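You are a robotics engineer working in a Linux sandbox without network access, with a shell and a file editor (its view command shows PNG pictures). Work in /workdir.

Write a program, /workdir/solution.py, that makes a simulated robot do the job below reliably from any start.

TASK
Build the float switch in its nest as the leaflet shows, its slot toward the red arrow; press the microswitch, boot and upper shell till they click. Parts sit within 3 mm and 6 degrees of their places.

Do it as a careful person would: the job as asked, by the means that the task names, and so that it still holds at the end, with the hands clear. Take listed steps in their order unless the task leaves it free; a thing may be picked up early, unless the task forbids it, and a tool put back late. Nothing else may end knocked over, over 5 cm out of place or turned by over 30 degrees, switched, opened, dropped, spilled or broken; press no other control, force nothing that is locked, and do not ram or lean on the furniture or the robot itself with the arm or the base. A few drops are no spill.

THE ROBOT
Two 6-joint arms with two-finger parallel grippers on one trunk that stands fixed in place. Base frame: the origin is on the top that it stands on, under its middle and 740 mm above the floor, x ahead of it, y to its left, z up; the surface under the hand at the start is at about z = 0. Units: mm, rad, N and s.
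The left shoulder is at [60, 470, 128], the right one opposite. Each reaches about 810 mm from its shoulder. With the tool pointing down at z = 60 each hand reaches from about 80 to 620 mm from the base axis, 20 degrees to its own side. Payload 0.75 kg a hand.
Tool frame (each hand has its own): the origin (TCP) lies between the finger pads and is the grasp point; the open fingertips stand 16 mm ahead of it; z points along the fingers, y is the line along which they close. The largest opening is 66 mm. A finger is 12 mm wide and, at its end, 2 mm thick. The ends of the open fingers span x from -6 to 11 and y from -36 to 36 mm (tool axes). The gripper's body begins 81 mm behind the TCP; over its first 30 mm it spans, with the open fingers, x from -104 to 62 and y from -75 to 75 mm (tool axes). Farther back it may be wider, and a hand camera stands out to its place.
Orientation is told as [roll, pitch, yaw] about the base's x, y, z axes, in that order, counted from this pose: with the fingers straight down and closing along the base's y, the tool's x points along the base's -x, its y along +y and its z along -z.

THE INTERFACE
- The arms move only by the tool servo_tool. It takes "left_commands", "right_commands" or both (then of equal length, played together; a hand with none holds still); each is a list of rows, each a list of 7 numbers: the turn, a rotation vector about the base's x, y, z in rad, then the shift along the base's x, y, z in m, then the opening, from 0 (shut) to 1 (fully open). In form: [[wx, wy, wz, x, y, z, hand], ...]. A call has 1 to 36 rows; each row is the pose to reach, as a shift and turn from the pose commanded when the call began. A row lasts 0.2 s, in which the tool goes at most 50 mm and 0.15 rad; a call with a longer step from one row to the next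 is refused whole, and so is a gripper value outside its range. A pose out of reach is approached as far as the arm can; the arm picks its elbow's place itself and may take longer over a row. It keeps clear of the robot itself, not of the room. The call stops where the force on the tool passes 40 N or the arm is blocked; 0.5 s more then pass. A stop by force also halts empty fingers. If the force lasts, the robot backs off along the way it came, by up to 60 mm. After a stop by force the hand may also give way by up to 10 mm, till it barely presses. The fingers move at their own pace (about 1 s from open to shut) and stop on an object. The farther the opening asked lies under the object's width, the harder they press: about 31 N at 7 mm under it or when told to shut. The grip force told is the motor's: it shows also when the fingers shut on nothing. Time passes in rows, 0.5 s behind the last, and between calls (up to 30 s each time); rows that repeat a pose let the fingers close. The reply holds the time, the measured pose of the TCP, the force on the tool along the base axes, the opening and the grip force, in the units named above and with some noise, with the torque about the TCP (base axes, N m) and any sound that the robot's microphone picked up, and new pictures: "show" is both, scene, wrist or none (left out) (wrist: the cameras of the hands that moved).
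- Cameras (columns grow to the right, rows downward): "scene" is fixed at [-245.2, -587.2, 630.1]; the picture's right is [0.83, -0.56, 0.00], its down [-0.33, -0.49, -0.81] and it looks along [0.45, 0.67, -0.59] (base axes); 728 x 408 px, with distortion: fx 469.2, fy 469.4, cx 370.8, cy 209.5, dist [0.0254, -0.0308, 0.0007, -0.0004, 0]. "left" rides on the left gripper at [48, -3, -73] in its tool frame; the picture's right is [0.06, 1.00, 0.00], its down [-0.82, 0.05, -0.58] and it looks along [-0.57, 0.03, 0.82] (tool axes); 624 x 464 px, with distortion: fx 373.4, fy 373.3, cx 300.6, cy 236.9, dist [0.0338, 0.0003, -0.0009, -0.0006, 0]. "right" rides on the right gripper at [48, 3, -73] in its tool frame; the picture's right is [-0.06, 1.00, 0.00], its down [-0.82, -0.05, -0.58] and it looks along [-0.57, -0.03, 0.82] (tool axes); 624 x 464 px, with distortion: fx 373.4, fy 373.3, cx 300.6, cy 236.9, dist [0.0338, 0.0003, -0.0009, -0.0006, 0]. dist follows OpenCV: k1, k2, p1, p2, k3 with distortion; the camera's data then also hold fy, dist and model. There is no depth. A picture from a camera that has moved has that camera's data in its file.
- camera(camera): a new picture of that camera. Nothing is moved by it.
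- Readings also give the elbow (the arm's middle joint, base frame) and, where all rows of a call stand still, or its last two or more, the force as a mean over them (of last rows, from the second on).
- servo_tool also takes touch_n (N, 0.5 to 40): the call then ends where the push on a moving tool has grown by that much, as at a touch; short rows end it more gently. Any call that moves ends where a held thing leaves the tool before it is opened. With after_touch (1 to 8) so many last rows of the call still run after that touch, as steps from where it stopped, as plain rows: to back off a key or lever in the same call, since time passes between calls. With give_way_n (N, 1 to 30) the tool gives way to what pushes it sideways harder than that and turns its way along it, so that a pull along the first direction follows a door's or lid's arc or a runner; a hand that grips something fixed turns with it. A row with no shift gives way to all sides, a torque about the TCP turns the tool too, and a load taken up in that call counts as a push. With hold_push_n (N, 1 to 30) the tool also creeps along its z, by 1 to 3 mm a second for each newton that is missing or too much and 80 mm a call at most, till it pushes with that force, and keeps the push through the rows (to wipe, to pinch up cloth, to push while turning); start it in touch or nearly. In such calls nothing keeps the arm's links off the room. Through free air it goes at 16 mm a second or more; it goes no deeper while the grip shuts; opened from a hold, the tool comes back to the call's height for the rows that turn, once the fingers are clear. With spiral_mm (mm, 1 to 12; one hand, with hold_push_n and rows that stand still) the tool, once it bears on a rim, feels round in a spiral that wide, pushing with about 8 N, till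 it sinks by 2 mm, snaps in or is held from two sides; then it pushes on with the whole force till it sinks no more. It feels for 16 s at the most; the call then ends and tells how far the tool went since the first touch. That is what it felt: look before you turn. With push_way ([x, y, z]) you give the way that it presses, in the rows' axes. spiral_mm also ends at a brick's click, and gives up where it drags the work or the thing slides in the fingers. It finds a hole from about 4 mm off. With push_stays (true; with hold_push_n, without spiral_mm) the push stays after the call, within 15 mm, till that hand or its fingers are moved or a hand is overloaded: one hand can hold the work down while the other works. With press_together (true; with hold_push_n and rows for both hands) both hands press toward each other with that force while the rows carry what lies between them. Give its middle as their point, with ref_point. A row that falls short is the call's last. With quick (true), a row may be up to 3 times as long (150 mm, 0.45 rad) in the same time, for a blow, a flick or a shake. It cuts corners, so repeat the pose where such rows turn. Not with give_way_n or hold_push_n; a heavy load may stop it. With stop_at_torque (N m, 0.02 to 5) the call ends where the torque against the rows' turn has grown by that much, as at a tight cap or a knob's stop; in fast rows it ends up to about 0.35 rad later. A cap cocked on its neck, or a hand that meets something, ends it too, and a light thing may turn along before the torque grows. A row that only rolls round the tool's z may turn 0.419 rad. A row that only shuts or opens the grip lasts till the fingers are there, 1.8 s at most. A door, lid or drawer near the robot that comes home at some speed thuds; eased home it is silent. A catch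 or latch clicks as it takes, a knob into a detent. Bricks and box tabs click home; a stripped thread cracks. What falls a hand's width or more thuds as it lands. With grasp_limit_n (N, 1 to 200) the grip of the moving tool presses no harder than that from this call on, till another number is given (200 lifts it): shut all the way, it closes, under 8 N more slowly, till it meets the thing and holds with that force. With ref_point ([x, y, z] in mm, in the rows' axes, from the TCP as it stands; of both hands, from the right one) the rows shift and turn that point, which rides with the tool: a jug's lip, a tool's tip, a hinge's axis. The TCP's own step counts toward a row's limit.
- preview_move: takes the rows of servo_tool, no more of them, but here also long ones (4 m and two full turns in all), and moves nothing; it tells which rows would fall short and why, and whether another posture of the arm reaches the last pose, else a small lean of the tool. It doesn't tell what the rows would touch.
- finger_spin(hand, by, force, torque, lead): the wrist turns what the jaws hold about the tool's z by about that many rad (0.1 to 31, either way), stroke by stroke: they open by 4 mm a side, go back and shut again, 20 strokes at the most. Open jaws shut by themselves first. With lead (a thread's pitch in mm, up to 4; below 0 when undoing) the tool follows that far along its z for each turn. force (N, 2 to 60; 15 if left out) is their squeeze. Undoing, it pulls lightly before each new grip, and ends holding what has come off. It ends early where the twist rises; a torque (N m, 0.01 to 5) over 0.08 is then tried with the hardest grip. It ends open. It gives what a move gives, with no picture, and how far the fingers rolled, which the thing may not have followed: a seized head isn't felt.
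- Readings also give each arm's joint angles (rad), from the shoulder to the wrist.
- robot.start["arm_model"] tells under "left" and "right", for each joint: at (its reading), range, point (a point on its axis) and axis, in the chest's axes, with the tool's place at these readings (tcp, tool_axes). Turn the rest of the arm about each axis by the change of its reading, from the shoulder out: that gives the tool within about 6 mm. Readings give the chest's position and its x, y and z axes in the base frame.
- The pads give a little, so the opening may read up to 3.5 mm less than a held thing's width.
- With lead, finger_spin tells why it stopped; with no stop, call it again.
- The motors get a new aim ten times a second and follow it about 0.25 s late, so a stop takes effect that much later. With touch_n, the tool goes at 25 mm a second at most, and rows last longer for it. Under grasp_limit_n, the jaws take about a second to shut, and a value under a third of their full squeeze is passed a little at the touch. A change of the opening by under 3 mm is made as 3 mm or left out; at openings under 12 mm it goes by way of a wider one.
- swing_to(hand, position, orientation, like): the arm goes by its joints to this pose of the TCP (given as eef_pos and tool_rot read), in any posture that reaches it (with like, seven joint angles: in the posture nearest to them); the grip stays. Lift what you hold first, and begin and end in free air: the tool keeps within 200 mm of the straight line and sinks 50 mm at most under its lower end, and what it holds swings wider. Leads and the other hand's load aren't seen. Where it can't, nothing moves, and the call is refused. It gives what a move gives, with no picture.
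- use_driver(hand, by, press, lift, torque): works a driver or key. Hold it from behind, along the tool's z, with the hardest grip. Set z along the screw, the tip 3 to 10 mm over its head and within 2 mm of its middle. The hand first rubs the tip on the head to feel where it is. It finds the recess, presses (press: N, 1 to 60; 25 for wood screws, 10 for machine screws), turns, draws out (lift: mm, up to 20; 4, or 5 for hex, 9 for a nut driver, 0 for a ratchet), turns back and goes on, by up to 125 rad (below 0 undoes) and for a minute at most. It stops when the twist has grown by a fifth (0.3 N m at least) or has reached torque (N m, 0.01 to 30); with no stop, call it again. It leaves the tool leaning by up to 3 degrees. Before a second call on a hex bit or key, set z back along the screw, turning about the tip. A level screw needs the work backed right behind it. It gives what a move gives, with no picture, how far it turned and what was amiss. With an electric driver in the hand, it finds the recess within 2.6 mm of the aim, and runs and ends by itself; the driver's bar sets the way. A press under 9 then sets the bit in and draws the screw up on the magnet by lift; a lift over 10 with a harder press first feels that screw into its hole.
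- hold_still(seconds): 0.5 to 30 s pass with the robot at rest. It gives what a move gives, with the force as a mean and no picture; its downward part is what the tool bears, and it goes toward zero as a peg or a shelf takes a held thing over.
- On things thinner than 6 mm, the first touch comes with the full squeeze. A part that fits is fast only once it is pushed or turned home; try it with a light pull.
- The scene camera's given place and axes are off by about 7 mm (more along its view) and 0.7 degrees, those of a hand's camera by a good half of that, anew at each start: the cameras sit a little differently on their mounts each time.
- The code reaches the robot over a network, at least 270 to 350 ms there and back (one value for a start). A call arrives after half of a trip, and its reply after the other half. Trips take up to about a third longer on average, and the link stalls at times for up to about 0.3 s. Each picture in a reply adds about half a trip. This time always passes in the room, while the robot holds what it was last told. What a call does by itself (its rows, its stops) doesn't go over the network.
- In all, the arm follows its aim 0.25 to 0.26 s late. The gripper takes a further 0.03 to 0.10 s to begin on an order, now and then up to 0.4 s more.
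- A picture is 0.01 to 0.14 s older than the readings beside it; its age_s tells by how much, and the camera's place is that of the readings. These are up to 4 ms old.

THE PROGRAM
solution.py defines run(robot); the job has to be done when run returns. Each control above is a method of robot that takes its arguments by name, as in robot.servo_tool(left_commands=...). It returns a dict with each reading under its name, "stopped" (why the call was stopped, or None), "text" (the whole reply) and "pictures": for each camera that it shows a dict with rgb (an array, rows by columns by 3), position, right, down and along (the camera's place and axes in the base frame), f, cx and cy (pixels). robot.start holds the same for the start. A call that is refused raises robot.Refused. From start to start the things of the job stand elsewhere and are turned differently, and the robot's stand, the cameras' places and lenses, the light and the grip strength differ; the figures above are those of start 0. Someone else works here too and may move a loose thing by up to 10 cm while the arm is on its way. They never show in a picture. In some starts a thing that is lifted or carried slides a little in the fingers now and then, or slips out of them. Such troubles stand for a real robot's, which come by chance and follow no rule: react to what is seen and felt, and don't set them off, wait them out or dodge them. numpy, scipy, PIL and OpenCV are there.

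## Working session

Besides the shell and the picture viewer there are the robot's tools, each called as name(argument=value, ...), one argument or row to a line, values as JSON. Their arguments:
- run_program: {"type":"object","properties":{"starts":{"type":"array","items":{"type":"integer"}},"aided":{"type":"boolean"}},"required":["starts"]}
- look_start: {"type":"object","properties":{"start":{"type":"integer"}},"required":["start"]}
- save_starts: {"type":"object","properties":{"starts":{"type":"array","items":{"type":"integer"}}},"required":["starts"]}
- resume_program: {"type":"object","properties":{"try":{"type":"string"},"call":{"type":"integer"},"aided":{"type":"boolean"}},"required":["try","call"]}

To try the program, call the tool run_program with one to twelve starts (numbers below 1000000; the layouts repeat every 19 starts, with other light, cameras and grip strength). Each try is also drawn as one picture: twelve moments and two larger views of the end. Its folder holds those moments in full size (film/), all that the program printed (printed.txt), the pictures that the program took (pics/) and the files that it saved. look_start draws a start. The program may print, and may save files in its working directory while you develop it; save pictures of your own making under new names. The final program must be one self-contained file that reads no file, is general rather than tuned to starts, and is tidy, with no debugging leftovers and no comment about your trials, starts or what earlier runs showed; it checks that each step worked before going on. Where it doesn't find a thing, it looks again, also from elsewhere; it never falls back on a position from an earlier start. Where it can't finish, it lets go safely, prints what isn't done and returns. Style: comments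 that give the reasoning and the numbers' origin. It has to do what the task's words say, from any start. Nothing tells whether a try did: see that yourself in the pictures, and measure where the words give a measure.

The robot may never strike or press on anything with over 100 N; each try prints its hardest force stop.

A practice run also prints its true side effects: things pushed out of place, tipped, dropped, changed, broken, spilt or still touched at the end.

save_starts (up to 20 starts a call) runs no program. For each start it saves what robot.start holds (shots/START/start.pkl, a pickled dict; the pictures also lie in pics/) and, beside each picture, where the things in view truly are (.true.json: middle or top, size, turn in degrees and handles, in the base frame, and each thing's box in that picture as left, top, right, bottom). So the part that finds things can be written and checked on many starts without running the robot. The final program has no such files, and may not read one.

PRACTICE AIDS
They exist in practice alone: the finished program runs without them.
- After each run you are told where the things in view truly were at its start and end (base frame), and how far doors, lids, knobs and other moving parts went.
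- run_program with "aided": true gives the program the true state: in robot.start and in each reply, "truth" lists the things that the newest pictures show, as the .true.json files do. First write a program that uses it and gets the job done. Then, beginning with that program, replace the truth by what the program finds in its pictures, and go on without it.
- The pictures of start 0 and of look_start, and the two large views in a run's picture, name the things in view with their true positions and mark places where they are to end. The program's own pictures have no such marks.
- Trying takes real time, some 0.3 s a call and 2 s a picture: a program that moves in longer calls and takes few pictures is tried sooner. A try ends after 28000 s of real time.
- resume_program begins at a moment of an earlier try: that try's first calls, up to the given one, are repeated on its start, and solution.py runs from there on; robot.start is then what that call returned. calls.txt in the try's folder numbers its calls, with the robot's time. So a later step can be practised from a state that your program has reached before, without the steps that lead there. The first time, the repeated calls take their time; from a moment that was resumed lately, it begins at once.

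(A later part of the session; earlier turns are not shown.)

```bash
cd /workdir && cat src/g_hand.py
```

```text
# ---------------------------------------------------------------- what a hand does

class Hand(Arm):
    """An arm with its camera and jaws. It nears everything in steps and corrects each by what it sees."""

    bench = move = None

    def tip_height(self, T):
        return apply(T, TIP)[2]

    def travel(self, goal, look=True):
        """Go to a pose over all that stands on the table, no higher than leaves 10 mm of room."""
        points = self.bench.obstacles(self.load and self.load.part)
        opening = max(self.opening, self.aimed_opening)
        stride = 35 if not self.load else 12 if self.load.part is BALL else 25  # a ball that slips out rolls on
        for height, farthest in product((50, 80, 120, 170), (999, 330)):
            # Farther out, a hand that turns would sweep the leaflet.
            start, end = (pose((min(farthest - T[0, 3], 0), 0, max(height - self.tip_height(T), 0))) @ T for T in (self.tool(), goal))
            if self.solve(start, self.q + self.errors[:6], -0.012) is None or self.solve(end) is None:
                continue
            up, over = self.line(start, 20), self.solve(end)
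            shares = eased(max(abs(over - up[-1]).max() / 0.16, norm(end[:3, 3] - start[:3, 3]) / stride))
            across = [up[-1] + (over - up[-1]) * share for share in shares]
            if all(min(room(points, self.tool(q), opening, self.load)) > 10 for q in across[1:-1]):
                return self.follow(up + across + (self.line(goal, 15, over) if apart(goal, end, 100) > 1 else []), look)
        raise Trouble(f'the {self.side} hand has no free way there')

    def station(self, y, pitch=0.0):
        """A pose high over the table: the wrist 250 mm ahead and y mm out to its own side, the hand pitched back by pitch degrees."""
        R = tool_turn(0, (0, np.radians(pitch)))
        return pose((250, self.sign * y, 480) + 200 * R[:, 2], R)

    def park(self):
        if apart(self.tool(), self.station(360), 100) > 40:
            self.travel(self.station(360), look=False)

    def view_from(self, point, distance, turns):
        """Look at a point with the first of some tool turns that the arm can take up; None if it can't with any."""
        for R in turns:
            # The middle of what the fingers leave free of the picture lies 16 degrees off the tool's axis.
            T = pose(point - R @ (self.camera_mount()[:3, 3] + distance * np.array([-0.28, 0, 0.96])), R)
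            if self.solve(T, spare=0.5 * Planner.SPARE + 0.02) is not None and min(room(self.bench.obstacles(), T, FULL_OPENING)) > 25:
                self.travel(T)
                return View(self)
        return None

    def take_in(self, view):
        """Bring what was sighted in a view to bear on where the hand, its load and the things are."""
        mount = self.camera_mount()
        self.bench.scene.solve()
        self.slop = view.slop if view.settled else self.slop
        if self.load:
            self.load.pose, self.load.guess = self.camera_mount() @ inv(mount) @ [self.load.pose, self.load.guess]

    def see_part(self, part, loose):
        view = View(self)
        if not self.bench.locate(view, part, loose):
            return False
        self.take_in(view)
        return True

    def see_work(self):
        """See the load and the nest with what is in it."""
        view = View(self)
        if self.load and not (self.holds() and self.bench.see_load(view)):
            raise Trouble(f'the {self.load.part.name} is not in the hand as it was')
        seen = [self.bench.sight(view, part, 2) or self.bench.sight(view, part, 6, 0.7) for part in (NEST, LOWER) if part in self.bench.built]
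        self.take_in(view)
        return view

    def holds(self):
        """Whether the jaws press on something other than each other."""
        return self.opening > self.aimed_opening + 3 and self.reply[self.side + '_grip_force'] > 5

    # ------------------------------------------------------------ taking

    def pick(self, part, move):
        things, self.move, self.aimed_opening = self.bench.things, move, move.opening
        planned = things[part].pose

        def grip(back):
            return things[part].pose @ move.grip @ pose(-UP * back)
        self.travel(grip(Planner.BACK))
        for back, loose in ((22, 9), (7, 2), (0, 2)):
            if not self.see_part(part, loose):
                if loose > 2:
                    self.bench.lose(part)
                raise Trouble(f'the {part.name} is not to be seen where it was')
            if apart(things[part].pose, planned, 40) > 16:
                self.bench.failures.pop()
                raise Moved(f'the {part.name} lies elsewhere than was thought')
            trace('   off', step_to(grip(0), self.tool()) * DEG)
            self.go(grip(back), 8, look=back > 0)
        for _ in range(3):
            trace('   grip', step_to(grip(0), self.tool()) * DEG)
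            if apart(self.tool(), grip(0), 0) < 1.8:
                break
            self.go(grip(0), 2, free=False)
        if apart(self.tool(), grip(0), 0) > 4:
            raise Trouble(f'something keeps the fingers from the {part.name}')
        # The jaws centre and square it, but along them it stays where it lay.
        held = inv(move.grip)
        held = pose((apply(inv(self.tool()) @ things[part].pose, part.middle) - apply(held, part.middle)) * [1, 0, 1]) @ held
        # So far under its width, the jaws keep their full squeeze if it slides down to where it is narrower.
        self.jaws(move.width - 16)
        trace('   closed', self.opening, move.width, self.reply[self.side + '_grip_force'])
        if not (self.holds() and -4.5 < self.opening - move.width < 2):  # the pads give by up to 3.5 mm
            raise Trouble(f'the jaws have not got the {part.name}')
        self.load = Thing(part, held)
        self.bench.lose(part)
        self.go(raised(self.tool(), 30), 8, look=True)
        self.see_load()

    def see_load(self):
        if not self.holds():
            raise Trouble(f'the {self.load.part.name} has slipped out of the jaws')
        self.bench.see_load(View(self))

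    # ------------------------------------------------------------ putting down

    def bringing(self, goal):
        """The tool's pose that has the load at goal."""
        return goal @ inv(self.load.pose)

    def lean_on(self, q, forces):
        """Aim past the angles q so that the fingertips press down with these forces (N) in turn."""
        down = np.sign(self.push(q, 1)) * (abs(self.push(q, 1)) > 1e-4)
        self.send([self.lead(q, down) + self.push(q, force) for force in forces])

    def let_go(self, play):
        """Open by play mm, draw the fingers out, and look."""
        self.bench.last_seen[self.load.part], self.load = self.tool() @ self.load.pose, None
        self.jaws(self.move.width + play)
        self.go(self.tool() @ pose(-UP * 35), 8, look=True)

    def put_down(self, goal):
        part = self.load.part
        self.travel(raised(self.bringing(goal), 20))
        self.see_load()
        self.go(raised(self.bringing(goal), 3), 6)
        # Away from the nest the table's height is sure to 3 mm only: go on till the hand stays behind.
        for depth in (2, 4, 6):
            self.go(raised(self.bringing(goal), -depth), 2, free=False)
            trace('   down', depth, step_to(self.tool(), self.bringing(goal)) * DEG, self.reply[self.side + '_force'])
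            if self.tip_height(self.tool()) > self.tip_height(self.bringing(goal)) - depth + 1.2:
                break
        self.send([(self.command + self.lead(self.q, 0)) / 2, self.lead(self.q, 0)])
        self.let_go(10)
        T = self.bench.last_seen[part]
        self.bench.things[part] = Thing(part, rested(part, T) if part is not BALL else pose(goal[:3, 3]))
        if not self.see_part(part, 4):
            self.bench.lose(part)

    # ------------------------------------------------------------ building

    def home_of(self, part):
        return self.bench.things[NEST if part is LOWER else LOWER].pose @ self.move.goal

    def over_home(self, height):
        """The tool's pose that has the load so high over its place."""
        return raised(self.bringing(self.home_of(self.load.part)), height)

    def miss(self):
        return step_to(self.tool(), self.over_home(0))

    def line_up(self, heights):
        """Come down over the place in steps, and at each correct by what is seen till it is within a tolerance."""
        for height, tolerance in heights:
            for _ in range(4):
                (self.go if norm(self.miss()[3:5]) < 10 else self.travel)(self.over_home(height), look=True)
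                self.see_work()
                trace('   hover', height, self.miss() * DEG)
                if norm(self.miss()[3:5]) + self.load.part.reach * abs(self.miss()[2]) < tolerance:
                    break

    def press_home(self):
        """Lower the load into its place and press; tells whether it is home."""
        clicks, self.heard = self.load.part.clicks, ''
        self.go(self.over_home(0), 2, free=False)
        trace('   down', self.miss() * DEG, self.reply[self.side + '_force'], self.heard)
        for radius in (1.2, 2.2):
            if self.miss()[5] > 3:
                # It has caught on an edge: circle under light pressure till it slips in.
                level = self.over_home(self.miss()[5] - 2.5)
                ring = [self.solve(pose(at) @ level, self.q + self.errors[:6], -0.1) for at in circle(radius, 0, 8)]
                self.follow(ring + ring[:2], free=False)
                trace('   circled', self.miss() * DEG, self.reply[self.side + '_force'], self.heard)
                self.go(self.over_home(0), 2, free=False)
                trace('   down', self.miss() * DEG, self.reply[self.side + '_force'], self.heard)
        q = self.solve(self.over_home(0), self.q + self.errors[:6], -0.1)
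        for force in (4, 10, 16, 22, 28) if clicks else (4,):
            self.lean_on(q, (force - 3, force, force))
            trace('   press', force, self.miss() * DEG, self.reply[self.side + '_force'], self.heard)
            if 'snap' in self.heard or norm(self.reply[self.side + '_force']) > 33:
                break
        home = 'snap' in self.heard if clicks else self.miss()[5] < 2.5
        # Let off at once, the arm would spring up and jolt the work.
        self.lean_on(q, np.linspace(force, -1, force // 5 + 3)[1:])
        trace('   relaxed', self.miss() * DEG, self.reply[self.side + '_force'], self.heard)
        return home

    def set_in(self):
        part, things = self.load.part, self.bench.things
        if part is BALL:
            # The cage leaves no room for the fingers beside the ball: they stop 1 mm over its sides, and the ball drops in.
            self.line_up([(30, 2), (16.7 + 1 - 3 - BALL.grip, 0.9)])
        else:
            # At 32 mm it clears the parts beside it, at 13 the lower shell's lip and at 8 the ribs and the nest's frame.
            self.line_up([(32, 2), (13, 1), (8, 0.7)])
            if not self.press_home():
                self.line_up([(13, 1), (8, 0.6)])
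                if not self.press_home():
                    raise Trouble(f'the {part.name} does not go home')
        self.let_go(7)
        things[part] = Thing(part, self.home_of(part))
        if part is not LOWER:
            # It has half a millimetre of play in the nest.
            things[LOWER] = Thing(LOWER, things[LOWER].pose, (0.002, 0.002, 0.1, 5, 5, 0.3))
        view = self.see_work()
        # A part that has clicked is fast.
        if not (part.clicks or self.bench.in_place(view, part)):
            raise Trouble(f'the {part.name} is not to be seen in its place')
        self.bench.count_as_built(part)
        if BALL in self.bench.built and part is not UPPER:
            self.centre_ball(view)

    def centre_ball(self, view):
        """The ball has 7 mm to roll either way. Off its middle, roll it back under the shut fingertips, which go twice as far as it does."""
        R = self.tool()[:3, :3]

        def tips(along, height):
            return pose(apply(self.bench.home(BALL), [along, 0, BALL.size[2] + height]), R) @ pose(-TIP)
        for _ in range(3):
            off = self.bench.ball_off_middle(view) if self.bench.in_view(view, BALL, 0.4) else None
            if off is None or abs(off) < 2.2:
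                return
            self.jaws(0)
            self.go(tips(1.5 * off, 6))
            for along, height in ((1.5 * off, -2), (-0.5 * off, -2), (-0.5 * off, 6)):
                self.go(tips(along, height), 1.5, free=False)
                trace('   roll', step_to(self.tool(), tips(along, height)) * DEG, self.reply[self.side + '_force'])
            self.aimed_opening = 40
            self.go(tips(0, 25), look=True)
            view = self.see_work()

    def recover(self):
        """After trouble: get clear of the table, and put down what the jaws still hold."""
        if self.load and not self.holds():
            part, T = self.load.part, self.tool() @ self.load.pose
            over_home = self.move.into_nest and norm(self.miss()[3:5]) < 10
            self.bench.last_seen[part], self.load = self.home_of(part) if over_home else rested(part, T), None
        if not self.load and self.tip_height(self.tool()) < 45:
            self.jaws(max(self.opening, self.move.width + 7))
            self.go(self.tool() @ pose(-UP * 40), 8)
        if self.load or not self.command_known:
            self.go(raised(self.tool(), max(65 - self.tip_height(self.tool()), 1)), 8)
        if not self.command_known:
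            self.swing(self.q)
        if self.load:
            move = Planner(self.bench, [self], self.load.part).way_out(self.move, self.tool() @ self.load.pose)
            if not move:
                raise GiveUp(f'there is no place to put the {self.load.part.name} down')
            self.move = move
            self.put_down(move.goal)
```

```bash
cd /workdir && cat src/h_job.py src/dev_log.py src/dev_run.py
```

```text
# ---------------------------------------------------------------- the job

class Job:
    def __init__(self, robot):
        self.hands = [Hand(robot, side) for side in ('left', 'right')]
        self.bench = Bench(self.hands)
        for hand in self.hands:
            hand.bench = self.bench

    def survey(self):
        """Pictures of the whole table, each hand of its half."""
        views = []
        for hand in self.hands:
            self.make_way(hand)
            for y, pitches in ((260, (-8, 4, 16, 28)), (90, (28, 16, 4, -8))):
                for pitch in pitches:
                    if hand.solve(hand.station(y, pitch)) is not None:
                        hand.travel(hand.station(y, pitch))
                        views.append(View(hand))
            hand.park()
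        return views

    def calibrate(self):
        """Each camera sees its own fingers, and then the nest from many sides: that tells how the arm's readings are off."""
        bench = self.bench
        for hand in self.hands:
            hand.swing(hand.solve(hand.station(360)))
        for hand in self.hands:
            for opening in (30, FULL_OPENING):
                hand.jaws(opening, look=True)
                bench.scene.sight_fingers(View(hand))
                bench.scene.solve()
        mark('survey')
        views = self.survey()
        bench.find_leaflet(views)
        bench.find_nest(views)
        if NEST not in bench.things:
            raise GiveUp('the nest is not to be seen')
        bench.find_leaflet(views)
        mark('nest')
        for hand in self.hands:
            for yaw, roll, pitch, distance in ((0, 0, 0, 230), (50, 0, 20, 200), (100, 15, 0, 200), (100, 0, 0, 170),
                                               (0, 0, -20, 200), (-50, 0, 0, 170)):
                turns = [tool_turn(-hand.sign * np.radians(yaw), np.radians([-hand.sign * (roll + more), pitch])) for more in (0, 10, 20, 30)]
                view = hand.view_from(bench.things[NEST].pose[:3, 3], distance, turns)
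                if view and bench.sight_nest(view):
                    views.append(view)
            hand.park()
        bench.find_leaflet(views)
        bench.find_parts(views, ORDER)
        bench.scene.lasting = len(bench.scene.sightings)

    def look_down(self, T, distance, yaw):
        """A view of a place from above, by the hand on its side or else by the other; None if neither gets there."""
        for hand in sorted(self.hands, key=lambda hand: -hand.sign * T[1, 3]):
            self.make_way(hand)
            hand.aimed_opening = FULL_OPENING
            view = hand.view_from(T[:3, 3] * [1, 1, 0], distance, [tool_turn(-hand.sign * yaw, np.radians([-hand.sign * roll, pitch]))
                                                                  for roll in (0, 15, 30) for pitch in (0, 15, 30, -15)])
            if view:
                return view
        return None

    def take_stock(self, part):
        """Look at a part where it was last, from more sides till it is found, and at what a mishap may have moved beside it."""
        bench = self.bench
        for distance, yaw in ((180, 0), (290, 0), (180, 1.3)):
            if part not in bench.things:
                bench.note(part, bench.last_seen[part])
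            view = self.look_down(bench.things[part].pose, distance, yaw)
            if view and bench.in_view(view, NEST):
                bench.sight(view, NEST, 6, 0.7)
            # It may have dropped straight into its place.
            due = view and part is self.left_to_do()[0] and not part.clicks and apart(bench.things[part].pose, bench.home(part), 0) < 30
            if due and bench.in_place(view, part, 0.68):
                bench.count_as_built(part)
                break
            if view and bench.locate(view, part, 9):
                view.arm.take_in(view)
                break
            bench.lose(part)
        for other in ORDER if view else ():
            if other is part or other not in bench.things or not bench.in_view(view, other):
                continue
            if other not in bench.built:
                if not bench.locate(view, other, 3):
                    bench.lose(other)
            elif other in (WEIGHT, CAGE, BALL) and not bench.in_place(view, other):
                bench.built.remove(other)
                bench.lose(other)

    def find(self, part):
        """Look for a part: round where it was last, then over the whole table."""
        bench = self.bench
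        if part in bench.things or part in bench.last_seen:
            self.take_stock(part)
        if part not in bench.things:
            bench.find_parts(self.survey(), ORDER, fallen=True)
        if part not in bench.things:
            raise Trouble(f'the {part.name} is not to be seen')

    def make_way(self, hand):
        for other in self.hands:
            if other is not hand:
                other.park()

    def shift(self, part, clear_away):
        """One move of a part, into the nest or on the way there."""
        move = Planner(self.bench, self.hands, part).plan(clear_away)
        if not move:
            raise Trouble(f'no hand can take the {part.name}')
        hand = move.arm
        trace('MOVE', part.name, hand.side, 'into nest' if move.into_nest else move.goal[:3, 3], 'tilt', round(np.degrees(np.arccos(min(1, -(self.bench.things[part].pose @ move.grip)[2, 2])))), 'cost', round(move.cost, 1), 'at', self.bench.things[part].pose[:3, 3])
        self.make_way(hand)
        self.bench.failures.append(move)
        mark('pick ' + part.name)
        hand.pick(part, move)
        mark(('in ' if move.into_nest else 'put ') + part.name)
        if move.into_nest:
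            hand.set_in()
        else:
            hand.put_down(move.goal)
        self.bench.failures.pop()

    def left_to_do(self):
        return [part for part in ORDER if part not in self.bench.built]

    def build(self):
        """Take the parts in the leaflet's order, first clearing away any later one that lies in the nest or the lower shell."""
        bench, tries, troubled = self.bench, dict.fromkeys(ORDER, 0), None
        while self.left_to_do():
            due, *later = self.left_to_do()
            in_the_way = [other for other in later if other in bench.things and bench.lies_on(other, bench.things[other].pose)]
            part = troubled or (in_the_way + [due])[0]
            tries[part] += 1
            if tries[part] > 14:
                raise GiveUp(f'the {part.name} would not go in')
            try:
                if troubled or part not in bench.things:
                    mark('find ' + part.name)
                    for hand in self.hands:
                        hand.recover()
                    if part not in bench.built:
                        self.find(part)
                    troubled = None
                else:
                    self.shift(part, part is not due)
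            except Trouble as trouble:
                print(f'Trying again: {trouble}.')
                trace('TROUBLE', trouble)
                troubled = None if isinstance(trouble, Moved) else part

    def wind_up(self):
        """Put down what a hand still holds and take both hands away."""
        for hand in self.hands:
            try:
                hand.recover()
                hand.park()
            except (Trouble, GiveUp) as trouble:
                print(f'Not tidied up: {trouble}.')


def run(robot):
    job = Job(robot)
    try:
        job.calibrate()
        job.build()
        print('The float switch is built.')
    except (Trouble, GiveUp) as reason:
        print(f"Not done, as {reason}. Still to go in: {', '.join(part.name for part in job.left_to_do())}.")
    job.wind_up()


import pickle, time, traceback, copy
np.set_printoptions(linewidth=220, suppress=True, precision=1)
class Logged:
    def __init__(s, robot):
        s._r, s.start, s.Refused, s.log, s.tag = robot, robot.start, robot.Refused, [], ''
        s.log.append(dict(name='start', kw={}, o=s.strip(robot.start), tag=''))
    def strip(s, o):
        o = dict(o); o['pictures'] = {k: {a: b for a, b in p.items() if a != 'rgb'} for k, p in o.get('pictures', {}).items()}; return o
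    def __getattr__(s, name):
        def call(**kw):
            e = dict(name=name, kw=copy.deepcopy(kw), o=None, tag=s.tag); s.log.append(e)
            o = getattr(s._r, name)(**kw); e['o'] = s.strip(o); s.last = o; return o
        return call
    def save(s): pickle.dump(s.log, open('log.pkl', 'wb'))
TRUTH = {'lower float shell': LOWER, 'ballast weight': WEIGHT, 'ball cage': CAGE, 'steel ball': BALL, 'microswitch': SWITCH, 'cable boot': BOOT, 'upper float shell': UPPER}
def truth(o):
    t = o.get('truth', []); t = t['things'] if isinstance(t, dict) else t
    return {TRUTH[a['name']]: a for a in t if a['name'] in TRUTH}
_follow = Arm.follow
def follow(self, path, look=False, free=True):
    lag = self.lag.copy(); q0 = self.q
    r = _follow(self, path, look, free)
    steps = np.diff(np.vstack([q0, *path]), axis=0)
    if hasattr(self.robot, 'log'): self.robot.log[-1]['move'] = dict(side=self.side, q0=q0, goal=path[-1], q=self.q, lag=lag, ways=np.sign(steps[-1]) * (abs(steps).sum(0) > .0006), last=steps[-1], n=len(path), free=free)
    return r
Arm.follow = follow
DEG = np.array([57.3] * 3 + [1] * 3)
TRACE = []
def trace(*a):
    TRACE.append((f'{len(LOG[0].log) - 1:4d} ' if LOG else '') + ' '.join(str(np.array(x)) if isinstance(x, list) and x and isinstance(x[0], float) else str(x) for x in a).replace('np.float64', '').replace('np.float32', ''))
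    if VERBOSE: print(TRACE[-1])
VERBOSE = False
LOG = []
def mark(tag):
    if LOG: LOG[0].tag = tag
_settle = EdgeFit.settle
def settle(self, *a, **k):
    r = _settle(self, *a, **k)
    if LOG: LOG[0].log[-1].setdefault('fits', []).append((getattr(self, 'name', None), self.T, self.score))
    return r
EdgeFit.settle = settle
_init = EdgeFit.__init__
def init(self, picture, mesh, *a, **k):
    _init(self, picture, mesh, *a, **k); self.name = next((p.name for p in ORDER + [NEST] if p.mesh is mesh), None)
EdgeFit.__init__ = init
import io, os, glob
class Saver(pickle.Pickler):
    def persistent_id(s, o):
        if isinstance(o, type) and o.__module__ == __name__: return ('class', o.__name__)
        if isinstance(o, Part): return ('part', o.name)
        if isinstance(o, Logged): return ('robot', 0)
        if isinstance(o, Picture) or isinstance(o, dict) and 'pictures' in o: return ('none', 0)
class Loader(pickle.Unpickler):
    def persistent_load(s, k):
        return globals()[k[1]] if k[0] == 'class' else next(p for p in ORDER + [NEST, LEAFLET] if p.name == k[1]) if k[0] == 'part' else LOG[0] if k[0] == 'robot' and LOG else None
_shift = Job.shift
def shift(self, *a, **k):
    if LOG: Saver(open('state_%d_%.1f.pkl' % (len(LOG[0].log) - 1, LOG[0].last['clock']), 'wb')).dump(self)
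    return _shift(self, *a, **k)
Job.shift = shift
_calibrate = Job.calibrate
def calibrate(self):
    robot = LOG[0]; robot.last = start = robot.start
    if start['clock'] < 1: return _calibrate(self)
    for f in sorted(glob.glob('/workdir/runs/*/state_*.pkl'))[::-1]:
        if abs(float(f.split('_')[-1][:-4]) - start['clock']) < 30:
            job = Loader(open(f, 'rb')).load()
            if all(norm(h.read_pose[:3, 3] - start[h.side + '_eef_pos']) < 6 and abs(h.home - g.home).max() < 9 and abs(h.pivots - g.pivots).max() < 30 for h, g in zip(job.hands, self.hands)):
                trace('RESUMED', f); self.__dict__.update(job.__dict__)
                for h in self.hands: h.heard = ''; h.read(start); h.command_known = True
                return
    raise GiveUp('no saved state')
Job.calibrate = calibrate
_run = run
def run(robot):
    robot = Logged(robot); LOG.append(robot); t0 = time.process_time()
    try: _run(robot)
    except Exception: traceback.print_exc(limit=-3); trace(traceback.format_exc())
    trace('END cpu', round(time.process_time() - t0), 'clock', robot.last['clock'], 'pics', sum(len(e['o']['pictures']) for e in robot.log if e['o']))
    robot.save(); open('trace.txt', 'w').write('\n'.join(TRACE) + '\n'); print(TRACE[-1])
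```

```bash
cd /workdir && cat src/a_geo.py src/c_arm.py
```

```text
from functools import lru_cache
from itertools import product

import cv2
import numpy as np
from numpy.linalg import inv, norm
from scipy.linalg import cho_factor, cho_solve
from scipy.spatial import ConvexHull

UP = np.array([0.0, 0.0, 1.0])


class Trouble(Exception):
    """A step went wrong in a way that looking and trying again may mend."""


class Moved(Trouble):
    """A part has been found elsewhere than the move was planned for."""


class GiveUp(Exception):
    """The job can't be finished."""


# ---------------------------------------------------------------- poses (4x4, mm)

def turn(w):
    return cv2.Rodrigues(np.array(w, float))[0]


def turn_of(R):
    return cv2.Rodrigues(np.array(R[:3, :3]))[0].ravel()


def pose(p=(0, 0, 0), R=np.eye(3)):
    T = np.eye(4)
    T[:3, :3], T[:3, 3] = R, p
    return T


def flat(x, y, z, yaw=0.0):
    return pose((x, y, z), turn(UP * yaw))


def apply(T, points):
    return np.asarray(points, float) @ T[:3, :3].T + T[:3, 3]


def nudged(T, step):
    """T turned about its own origin by step[:3] and shifted by step[3:], both in the outer axes."""
    return pose(T[:3, 3] + step[3:], turn(step[:3]) @ T[:3, :3])


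def step_to(goal, T):
    """The step for which nudged(T, step) is goal."""
    return np.concatenate([turn_of(goal[:3, :3] @ T[:3, :3].T), goal[:3, 3] - T[:3, 3]])


def raised(T, height):
    return pose(UP * height) @ T


def cross(a, b):
    return a[..., [1, 2, 0]] * b[..., [2, 0, 1]] - a[..., [2, 0, 1]] * b[..., [1, 2, 0]]


def squared_up(columns):
    u, _, vt = np.linalg.svd(np.transpose(columns))
    return u @ vt


def hull(points):
    """The planes round some points, as rows of outward normal and offset."""
    return np.unique(ConvexHull(points).equations.round(3), axis=0)


def apart(a, b, lever):
    """How far two poses differ in mm, a turn counted at this lever."""
    return norm(step_to(a, b) * ([lever] * 3 + [1] * 3))


def turned_doubt(T, doubts):
    """The covariance of a step that has these standard deviations along T's own axes."""
    axes = np.kron(np.eye(2), T[:3, :3]) * doubts
    return axes @ axes.T


def ramp(x, zero, one):
    return np.clip((x - zero) / (one - zero), 0, 1)


# ---------------------------------------------------------------- shapes

def rect(hx, hy, z, radius=0.0, corners=1, x=0.0, y=0.0):
    """A level rectangle by its half sizes, each corner rounded in so many points."""
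    return np.array([[x + sx * (hx - radius) + radius * np.cos(a), y + sy * (hy - radius) + radius * np.sin(a), z]
                     for k, (sx, sy) in enumerate(((1, 1), (-1, 1), (-1, -1), (1, -1)))
                     for a in np.linspace(0, np.pi / 2, corners) + k * np.pi / 2])


def circle(radius, z, corners=16, x=0.0, y=0.0):
    a = np.arange(corners) * 2 * np.pi / corners
    return np.c_[x + radius * np.cos(a), y + radius * np.sin(a), np.full(corners, z)]


def loft(colour, rings, capped=True):
    """The skin over a row of rings, as (colour, corners, faces). One ring gives a printed mark."""
    n, count = len(rings[0]), len(rings)
    faces = [[k * n + i, k * n + (i + 1) % n, (k + 1) * n + (i + 1) % n, (k + 1) * n + i]
             for k in range(count - 1) for i in range(n)]
    if capped:
        faces += [list(range((count - 1) * n, count * n))] + [list(range(n))[::-1]] * (count > 1)
    return colour, np.vstack(rings), faces


def block(colour, hx, hy, height, bevel=1.0):
    end, side = (hx - bevel, hy - bevel), (hx, hy)
    return loft(colour, [rect(*end, 0, 0.01, 2), rect(*side, bevel, bevel, 2),
                         rect(*side, height - bevel, bevel, 2), rect(*end, height, 0.01, 2)])


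def beam(colour, axis, start, end, profile):
    """A prism along x (axis 0) or y (axis 1) with a profile of (sideways, z) points."""
    ends = (start, end) if axis == 0 else (end, start)
    return loft(colour, [np.insert(np.array(profile, float), axis, at, axis=1) for at in ends])


def sphere(colour, radius, z):
    return loft(colour, [circle(radius * np.sin(a), z - radius * np.cos(a), 20) for a in np.linspace(0.15, np.pi - 0.15, 11)])


def arrow(tip, base, half_width, z):
    return loft('red', [np.array([[tip, 0, z], [base, half_width, z], [base, -half_width, z]])])


class Mesh:
    """Coloured faces, and points strung along the edges between them."""

    def __init__(self, solids, spacing=1.5):
        self.faces, self.colours, self.normals, edges, base = [], [], [], {}, 0
        for colour, corners, faces in solids:
            for face in faces:
                rim = corners[face] - corners[face[0]]
                normal = cross(rim, np.roll(rim, -1, 0)).sum(0)
                face = [base + i for i in face]
                self.faces.append(face)
                self.colours.append(colour)
                self.normals.append(normal / norm(normal))
                for a, b in zip(face, face[1:] + face[:1]):
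                    edges.setdefault((min(a, b), max(a, b)), []).append(self.normals[-1])
            base += len(corners)
        self.corners, self.normals = np.vstack([solid[1] for solid in solids]), np.array(self.normals)
        self.middles = np.array([self.corners[face].mean(0) for face in self.faces])
        self.triangles = np.array([[f[0], f[i], f[i + 1]] for f in self.faces for i in range(1, len(f) - 1)])
        rows = []
        for (a, b), sides in edges.items():
            span = self.corners[b] - self.corners[a]
            count = int(norm(span) / spacing + 0.6)
            # The facets of a rounded surface (under 33 degrees apart) show only in the outline.
            sharp = len(sides) == 1 or sides[0] @ sides[1] < np.cos(np.radians(33))
            rows += [[*(self.corners[a] + span * (i + 0.5) / count), *(span / norm(span)), *sides[0], *sides[-1], sharp]
                     for i in range(count)]
        self.points, self.ways, self.left, self.right, sharp = np.split(np.array(rows), [3, 6, 9, 12], axis=1)
        self.sharp = sharp[:, 0] > 0

    def skin(self, spacing):
        """Points all over the faces and edges, about spacing mm apart."""
        a, b, c = self.corners[self.triangles].transpose(1, 0, 2)
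        areas, random = norm(cross(b - a, c - a), axis=1) / 2, np.random.default_rng(0)
        pick = random.choice(len(areas), int(3 * areas.sum() / spacing ** 2), p=areas / areas.sum())
        inner = (random.dirichlet((1, 1, 1), len(pick))[:, :, None] * self.corners[self.triangles[pick]]).sum(1)
        points = np.vstack([self.corners, self.points, inner])
        return points[np.unique(np.round(points / spacing), axis=0, return_index=True)[1]]

    def front(self, T):
        """The triangles that face a camera in whose frame the mesh has the pose T."""
        triangles = apply(T, self.corners)[self.triangles]
        return triangles[np.linalg.det(triangles) < -1e-3]

    def edges_seen(self, T, screens=()):
        """Points and directions (own frame) of the edges that show, and whether each lies on an outline."""
        to_eye = inv(T)[:3, 3] - self.points
        left, right = (to_eye * self.left).sum(1) > 0, (to_eye * self.right).sum(1) > 0
        pick = np.flatnonzero((left != right) | (self.sharp & left))
        pick = pick[~hidden(apply(T, self.points[pick]), np.concatenate([self.front(T), *screens]))]
        return self.points[pick], self.ways[pick], (left != right)[pick]


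def hidden(points, triangles):
    """Which points lie more than 0.4 mm behind a triangle, seen from the origin."""
    to_shares = inv(triangles.transpose(0, 2, 1)).astype(np.float32)
    nearer = (points * (1 - 0.4 / norm(points, axis=1))[:, None]).astype(np.float32).T
    a, b, c = (to_shares[:, k] @ nearer for k in range(3))
    return ((np.minimum(np.minimum(a, b), c) > 1e-5) & (a + b + c > 1)).any(0)


# ---------------------------------------------------------------- the parts
# Sizes are in mm, from fitting these shapes to close-up pictures. Each part's origin is the
# middle of its underside; x points to the cable end. The nest's origin is the top of its plate.

def nest_shape():
    def frame(out, z):
        return rect(55.5 + out, 29.5 + out, z)
    solids = [loft('pale', [rect(83.4, 56.4, -8), rect(83.4, 56.4, 0)]),
              loft('dull', [frame(8, 0), frame(8, 5.5), frame(2, 5.5), frame(0, 3.6), frame(0, 0)], False),
              arrow(82, 65, 13.7, 0.05),
              loft('yellow', [circle(r, z, 20, -74.45) for r, z in ((9.6, 0), (9.6, 4.6), (5.4, 4.6), (5.4, 0))], False)]
    return solids + [loft(None, [circle(5.65, z, 6, x, y) for z in (0, 4.7)]) for x in (-74, 74) for y in (-46.95, 46.95)]


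def lower_shape():
    def rib(axis, start, end, at):
        return beam('yellow', axis, start, end, [(at - 1.32, 4.1), (at + 1.32, 4.1), (at + 1.32, 8.9), (at, 10.85), (at - 1.32, 8.9)])
    wall = ((2, 0), (0, 3.4), (0, 9), (3.4, 9), (3.4, 13.8), (4.64, 15), (6.67, 15), (6.67, 4.1))
    solids = [loft('yellow', [rect(55 - i, 29 - i, z, 7.1 - i if i < 5 else 3.85, 5) for i, z in wall]), arrow(4, -16, 9, 4.15)]
    solids += [rib(1, -22.3, 22.3, x) for x in (-27.72, 14.75, 30.22)]
    return solids + [rib(0, start, end, side * y) for side in (1, -1)
                     for start, end, y in ((-48.3, -27.72, 19.75), (-27.72, 30.22, 15.73), (30.22, 48.3, 11.74))]


def cage_shape():
    """Floor and sides end inside the walls they meet, as the corners between them hardly show."""
    end, side = [(17.1, 0), (19.5, 0), (19.5, 22), (17.1, 22)], [(10.2, 0), (14, 0), (14, 16.7), (11.9, 16.7), (10.2, 13.8)]
    return [loft('pale', [rect(18, 12.5, 3)])] + [beam('pale', axis, -half, half, [(sign * at, z) for at, z in profile][::sign])
                                                  for axis, half, profile in ((1, 14, end), (0, 18, side)) for sign in (1, -1)]


def switch_shape():
    terminals = [loft('brass', [rect(0.4, 2.5, z, x=-2.35, y=y) for z in (20, 25)]) for y in (-9.1, 0, 9.1)]
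    lever, button = [rect(2.5, 4.1, z, x=3.6) for z in (19.8, 20.5)], [rect(0.55, 4, z, x=6.45) for z in (11, 17)]
    return [block('dull', 6, 14, 20), loft('red', lever), loft('red', button)] + terminals


def boot_shape():
    def spindle(colour, profile):
        return loft(colour, [circle(r, x)[:, [2, 0, 1]] + [0, 0, 11] for r, x in profile])
    return [block('blue', 8, 10, 22), spindle('blue', [(6, 8), (6, 15.5), (5.6, 16.3), (5.7, 19.65), (4.4, 26.65), (3.2, 28.1)]),
            spindle('dull', [(2.7, 28.1), (2.7, 33.8)])]


def upper_shape():
    fillet = [(6.9 - 6.9 * np.cos(a), 24.1 + 6.9 * np.sin(a)) for a in np.linspace(0, np.pi / 2, 5)]
    return [loft('yellow', [rect(55 - i, 29 - i, z, max(7.3 - i, 1), 5) for i, z in [(0, 0)] + fillet]),
            loft('blue', [rect(31, 15, 31.05, 6, 5, x=-6)]), arrow(44, 31, 9, 31.05)]


def finger_shape(opening, back=-23.0):
    """Both fingers in the tool's frame: wedges that widen evenly from the tip to z = back."""
    tip, widening = np.array([-1.6, 8.4, -0.1, 1.45]), np.array([-14.6, 7.5, 4.1, 19.25]) / 39.8

    def section(z, side):
        x0, x1, y0, y1 = tip + widening * (TIP[2] - z)
        return np.array([[x, side * (y + opening / 2), z] for x, y in ((x1, y1), (x0, y1), (x0, y0), (x1, y0))])[::side]
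    return [loft(None, [section(back, side), section(TIP[2], side)]) for side in (1, -1)]


TIP = np.array([3.4, 0.0, 16.8])  # the middle of the fingertips in the tool's frame
HALF_TURN = pose(R=turn(UP * np.pi))


class Part:
    def __init__(self, name, solids, size, colour, grip=0.0, place=np.eye(4), alike=False, clicks=False):
        self.name, self.mesh, self.colour = name, Mesh(solids, 1.0 if size[0] < 50 else 2.0), colour
        self.size = np.array(size, float)  # of the body, without cable or terminals
        self.grip = grip                   # height of the fingertips on it: just clear of what it is set into
        self.place = place                 # in the lower shell's frame, and that one's in the nest's
        self.alike = alike                 # the same after half a turn
        self.clicks = clicks
        self.look = self.mesh              # what its colours are matched with
        self.feet = self.mesh.corners      # what it may rest on
        self.middle = UP * size[2] / 2
        self.reach = norm(self.mesh.corners[:, :2], axis=1).max()
        self.skin, self.hull = self.mesh.skin(max(2.5, self.reach / 25)), hull(self.mesh.corners)


FLOOR = 4.1     # of the lower shell, over its underside
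NEST_TOP = 8.0  # of the nest's plate, over the table
NEST = Part('nest', nest_shape(), (167, 113, 0), 'red')
LOWER = Part('lower shell', lower_shape(), (110, 58, 15), 'yellow', 5.8)
WEIGHT = Part('weight', [block('steel', 9, 18, 24)], (18, 36, 24), 'steel', 13.5, flat(-38.5, 0, FLOOR), alike=True)
CAGE = Part('cage', cage_shape(), (39, 28, 22), 'pale', 9.5, flat(-6.5, 0, FLOOR), alike=True)
BALL = Part('ball', [sphere('glint', 9.55, 9.5)], (19, 19, 19), 'glint', 6.5, flat(-6.5, 0, FLOOR + 3), alike=True)
SWITCH = Part('microswitch', switch_shape(), (12, 28, 20), 'dull', 9.5, flat(22.5, 0, FLOOR, np.pi), clicks=True)
BOOT = Part('boot', boot_shape(), (16, 20, 22), 'blue', 10.5, flat(40, 0, FLOOR), clicks=True)
UPPER = Part('upper shell', upper_shape(), (110, 58, 31), 'blue', 11.0, flat(0, 0, 9), clicks=True)
ORDER = [LOWER, WEIGHT, CAGE, BALL, SWITCH, BOOT, UPPER]  # the leaflet's
SWITCH.feet = SWITCH.feet[SWITCH.feet[:, 0] < 6.5]  # the button gives way under it
# The ball's rim mirrors what it lies on and so hardly shows; the half of its picture that mirrors the room does.
BALL.look = Mesh([loft(None, [circle(10, 8)]), sphere('glint', 6.6, 13)])
# The leaflet's origin is the middle of its front foot; it leans away along x. Its place is found only
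# to about 15 mm, so the hand keeps clear of a larger one.
LEAFLET = Part('leaflet', [beam('pale', 1, -210, 210, [(0, 0), (193, 0), (193, 265)])], (193, 420, 265), 'pale')
LEAFLET.skin = LEAFLET.skin * [1, 1.1, 1] - ramp(LEAFLET.skin[:, 2:], 0, 50) * [20, 0, 0]


# ---------------------------------------------------------------- the arms

JOINTS = [0, 1, 3, 4, 5, 6]  # the third of the seven readings is no joint
DOWN = np.diag([-1.0, 1.0, -1.0])  # the tool's axes at roll = pitch = yaw = 0
FULL_OPENING = 66.0
# preview_move finds the robot's body in the way outside these angles of the first joint, less 0.02.
SWIVEL = (-1.0, 1.325)
# Measured in free moves and by pressing on the table. For each joint: the angle (rad) by which it sags
# and by which friction holds it back, each as a constant and per lever (see Arm.levers); its stiffness (N mm per rad).
SAG = np.array([[0, 2.4, 0, 1.4, 0, 0], [0, -15.9, -6.5, -21, 0, 0]]) / 1000
FRICTION = np.array([[2.7, 4.2, 7.0, 2.6, 3.6, 2.7], [0, 9.1, 0, 0, 0, 0]]) / 1000
STIFFNESS = np.array([200, 185, 480, 37, 74, 37]) * 1000.0


def tool_turn(yaw=0.0, lean=(0.0, 0.0)):
    """The tool's axes, pointing down, turned by yaw and then leant about the base's x and y."""
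    return turn([*lean, 0]) @ turn(UP * yaw) @ DOWN


def eased(steps):
    """Shares of a move up to 1 that start and end gently, none larger than 1 / steps."""
    count = int(1.6 * steps) + 1
    shares = np.arange(1, count + 1) / count
    return shares - 0.1 * np.sin(2 * np.pi * shares)


class Arm:
    """One arm. q are the motors' angles; the true angles differ by errors that Scene estimates."""

    # Joint offsets (rad), the camera's turn (rad) and shift (mm) on its mount, and each joint's
    # flex under the hand's weight (rad per 300 mm of lever): how large they may be.
    DOUBT = np.array([0.04] * 6 + [0.006] * 3 + [3.5] * 3 + [0.001] + [0.02] * 4 + [0.001])

    def __init__(self, robot, side):
        self.robot, self.side, self.sign = robot, side, 1 if side == 'left' else -1
        start, model = robot.start, robot.start['arm_model'][side]
        chest = pose(start['chest position'], squared_up(start['chest axes']))
        self.home = np.array(model['at'])[JOINTS]
        self.limits = np.array(model['range'])[JOINTS] + [0.1, -0.1]
        self.limits[0] = SWIVEL
        self.limits[3, :], self.limits[4, 0] = (-1.5, 1.5), 0.3  # clear of the wrist's singular, straight posture
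        self.limits[2, 0] = 0.3  # and of the stretched one, where the elbow loses its say
        self.pivots = apply(chest, np.array(model['point'])[JOINTS])
        self.axes = np.array([chest[:3, :3] @ axis / norm(axis) for axis in np.array(model['axis'])[JOINTS]])
        self.home_tool = chest @ pose(model['tcp'], squared_up(model['tool_axes']))
        self.errors, self.slop = np.zeros(len(self.DOUBT)), np.zeros(6)
        # For each joint: command - angle = constant + sag * lever + friction * direction, learnt as it goes.
        self.lag = np.c_[SAG.T, np.ones(6)]
        self.lag_doubt = np.array([np.diag([0.003, 0.002, 0.12]) ** 2] * 6)
        self.command, self.command_known, self.aimed_opening = None, False, FULL_OPENING
        self.table_tone, self.load, self.heard = None, None, ''
        self.read(start)
        camera = start['pictures'][side]
        self.mount = inv(self.chain(self.q)[0]) @ pose(camera['position'], squared_up([camera[k] for k in ('right', 'down', 'along')]))

    def chain(self, angles):
        """The tool's pose, and each joint's axis and pivot, at these angles."""
        R, p, axes, pivots = np.eye(3), np.zeros(3), np.empty((6, 3)), np.empty((6, 3))
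        for k, change in enumerate(angles - self.home):
            axes[k], pivots[k] = R @ self.axes[k], R @ self.pivots[k] + p
            R = R @ turn(self.axes[k] * change)
            p = pivots[k] - R @ self.pivots[k]
        return pose(p, R) @ self.home_tool, axes, pivots

    def levers(self, angles):
        """The lever that the hand's weight has on each joint, in units of 300 mm."""
        T, axes, pivots = self.chain(angles)
        return -cross(axes, apply(T, [-20, 0, -110]) - pivots)[:, 2] / 300

    def inverse(self, T, angles):
        """Newton's method from angles to the ones that give the pose T; None if there are none."""
        for _ in range(25):
            now, axes, pivots = self.chain(angles)
            change = np.linalg.solve(np.c_[axes, cross(axes, now[:3, 3] - pivots)].T, step_to(T, now))
            angles = angles + change * min(1, 0.4 / max(abs(change).max(), 1e-9))
            if abs(change).max() < 1e-4:
                return angles
        return None

    def true_angles(self, q):
        return q + self.errors[:6] + self.errors[12:] * self.levers(q + self.errors[:6])

    def tool(self, q=None):
        """Where the tool truly is, or would be at the motor angles q."""
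        return self.chain(self.true_angles(self.q if q is None else q) + self.slop)[0]

    def camera_mount(self):
        return nudged(self.mount, self.errors[6:12])

    def solve(self, T, near=None, spare=0.0):
        """Motor angles that truly put the tool at T, or None where it can't get to with spare rad in hand."""
        if near is None:
            wrist = apply(T, [0, 0, -200]) - self.pivots[1]
            swivel = np.arctan2(-self.sign * wrist[1], wrist[0])
            if norm(wrist) > 615 or swivel > SWIVEL[1] + 0.15:
                return None
            near = np.r_[swivel, 0.3, 1.6, 0, 1.2, 0]
            near[5] = turn_of(self.chain(near)[0][:3, :3].T @ T[:3, :3])[2] * np.sign(self.axes[5] @ self.home_tool[:3, 2])
        angles = self.inverse(T, near)
        if angles is None:
            return None
        q = angles - self.slop - self.errors[:6] - self.errors[12:] * self.levers(angles)
        return q if ((q > self.limits[:, 0] + spare) & (q < self.limits[:, 1] - spare)).all() else None

    def read(self, reply):
        roll, pitch, yaw = reply[self.side + '_tool_rot']
        self.read_pose = pose(reply[self.side + '_eef_pos'], turn([0, 0, yaw]) @ turn([0, pitch, 0]) @ turn([roll, 0, 0]) @ DOWN)
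        # The pose is told more finely than the angles are.
        self.q = self.inverse(self.read_pose, np.array(reply[self.side + '_joint angles'])[JOINTS])
        self.reply, self.opening = reply, reply[self.side + '_opening']
        self.heard += str(reply.get('heard', ''))

    def call(self, control, **arguments):
        try:
            self.read(getattr(self.robot, control)(**arguments))
        except self.robot.Refused as refusal:
            raise Trouble(f'the robot refused a move ({refusal})') from refusal

    def swing(self, q):
        """Go by swing_to. It is the one move that leaves the commanded pose known, which rows count from."""
        T = self.chain(q + self.sag(q))[0]
        R = T[:3, :3] @ DOWN
        angles = np.arctan2(R[2, 1], R[2, 2]), -np.arcsin(R[2, 0]), np.arctan2(R[1, 0], R[0, 0])
        self.call('swing_to', hand=self.side, position=T[:3, 3].tolist(), orientation=list(map(float, angles)),
                  like=np.insert(q, 2, 0).tolist())
        self.command, self.command_known = q + self.sag(q), True

    def sag(self, q):
        return self.lag[:, 0] + self.lag[:, 1] * self.levers(q)

    def friction(self, q):
        return FRICTION[0] + FRICTION[1] * abs(self.levers(q))

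    def send(self, commands, look=False, **options):
        """Play joint commands as rows, split so that none is too long."""
        rows = [self.command]
        for goal in commands:
            start, step = rows[-1], step_to(self.chain(goal)[0], self.chain(rows[-1])[0])
            count = int(max(norm(step[:3]) / 0.14, norm(step[3:]) / 45)) + 1
            rows += [start + (goal - start) * (k + 1) / count for k in range(count)]
        for first in range(1, len(rows), 36):
            batch, origin = rows[first:first + 36], self.chain(self.command)[0]
            steps = [step_to(self.chain(row)[0], origin) / [1, 1, 1, 1000, 1000, 1000] for row in batch]
            options[self.side + '_commands'] = [[*map(float, step), float(self.aimed_opening) / FULL_OPENING] for step in steps]
            show = 'wrist' if look and first + 36 >= len(rows) else 'none'
            self.call('servo_tool', show=show, **options)
            self.command = batch[-1]
            if self.reply['stopped'] or 'out of reach' in self.reply['text']:
                # The commanded pose has become the measured one, from which the arm may have sagged since.
                self.command, self.command_known = self.q + self.sag(self.q) / 2, False
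                raise Trouble(f"the {self.side} arm stopped short: {self.reply['stopped'] or 'out of reach'}")

    def lead(self, q, ways):
        """The command that drags each joint to q against its friction, coming this way."""
        return q + self.sag(q) + self.lag[:, 2] * self.friction(q) * ways

    def follow(self, path, look=False, free=True):
        """Take the motors through a list of angles. At the end the command goes back to the middle
        of the band in which friction holds each joint, so that it rests."""
        steps = np.diff(np.vstack([self.q, *path]), axis=0)
        ways = np.sign(steps) * (abs(steps).sum(0) > 0.0006)
        commands = [self.lead(q, way) for q, way in zip(path, ways)]
        self.send(commands + [commands[-1]] * 2 + [self.lead(path[-1], 0)], look)
        if free and self.command_known:
            self.learn(path[-1], ways[-1], abs(steps).sum(0).max())

    def learn(self, goal, ways, distance):
        """One Kalman step per joint on how far it fell short."""
        for k, (lever, way, friction) in enumerate(zip(self.levers(goal), ways, self.friction(goal))):
            doubt, slope = self.lag_doubt[k], np.array([1, lever, way * friction])
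            doubt[0, 0] += 0.0005 ** 2 + (0.003 * min(distance, 1)) ** 2
            gain = doubt @ slope / (slope @ doubt @ slope + 0.002 ** 2) * abs(way)
            self.lag[k] += gain * np.clip(goal[k] - self.q[k], -0.02, 0.02)
            doubt -= np.outer(gain, slope @ doubt)

    def line(self, goal, stride, start=None):
        """Angles along the straight line from the angles start to the pose goal, about stride mm apart."""
        path = [self.q if start is None else start]
        origin = self.tool(path[0])
        step = step_to(goal, origin)
        for share in eased(max(norm(step[3:]) / stride, norm(step[:3]) / 0.1)):
            path.append(self.solve(nudged(origin, step * share), path[-1] + self.errors[:6], -0.012))
            if path[-1] is None:
                raise Trouble(f'the {self.side} arm has no straight way there')
        return path[1:]

    def go(self, goal, stride=5.0, look=False, free=True):
        self.follow(self.line(goal, stride), look, free)

    def push(self, q, force):
        """How far beyond the angles q the soft joints must be commanded for the fingertips to press down with force N."""
        T, axes, pivots = self.chain(self.true_angles(q))
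        return -cross(axes, apply(T, TIP) - pivots)[:, 2] * force / STIFFNESS

    def jaws(self, opening, look=False):
        self.aimed_opening = float(np.clip(opening, 0, FULL_OPENING))
        self.send([self.command] * 2, look)
```

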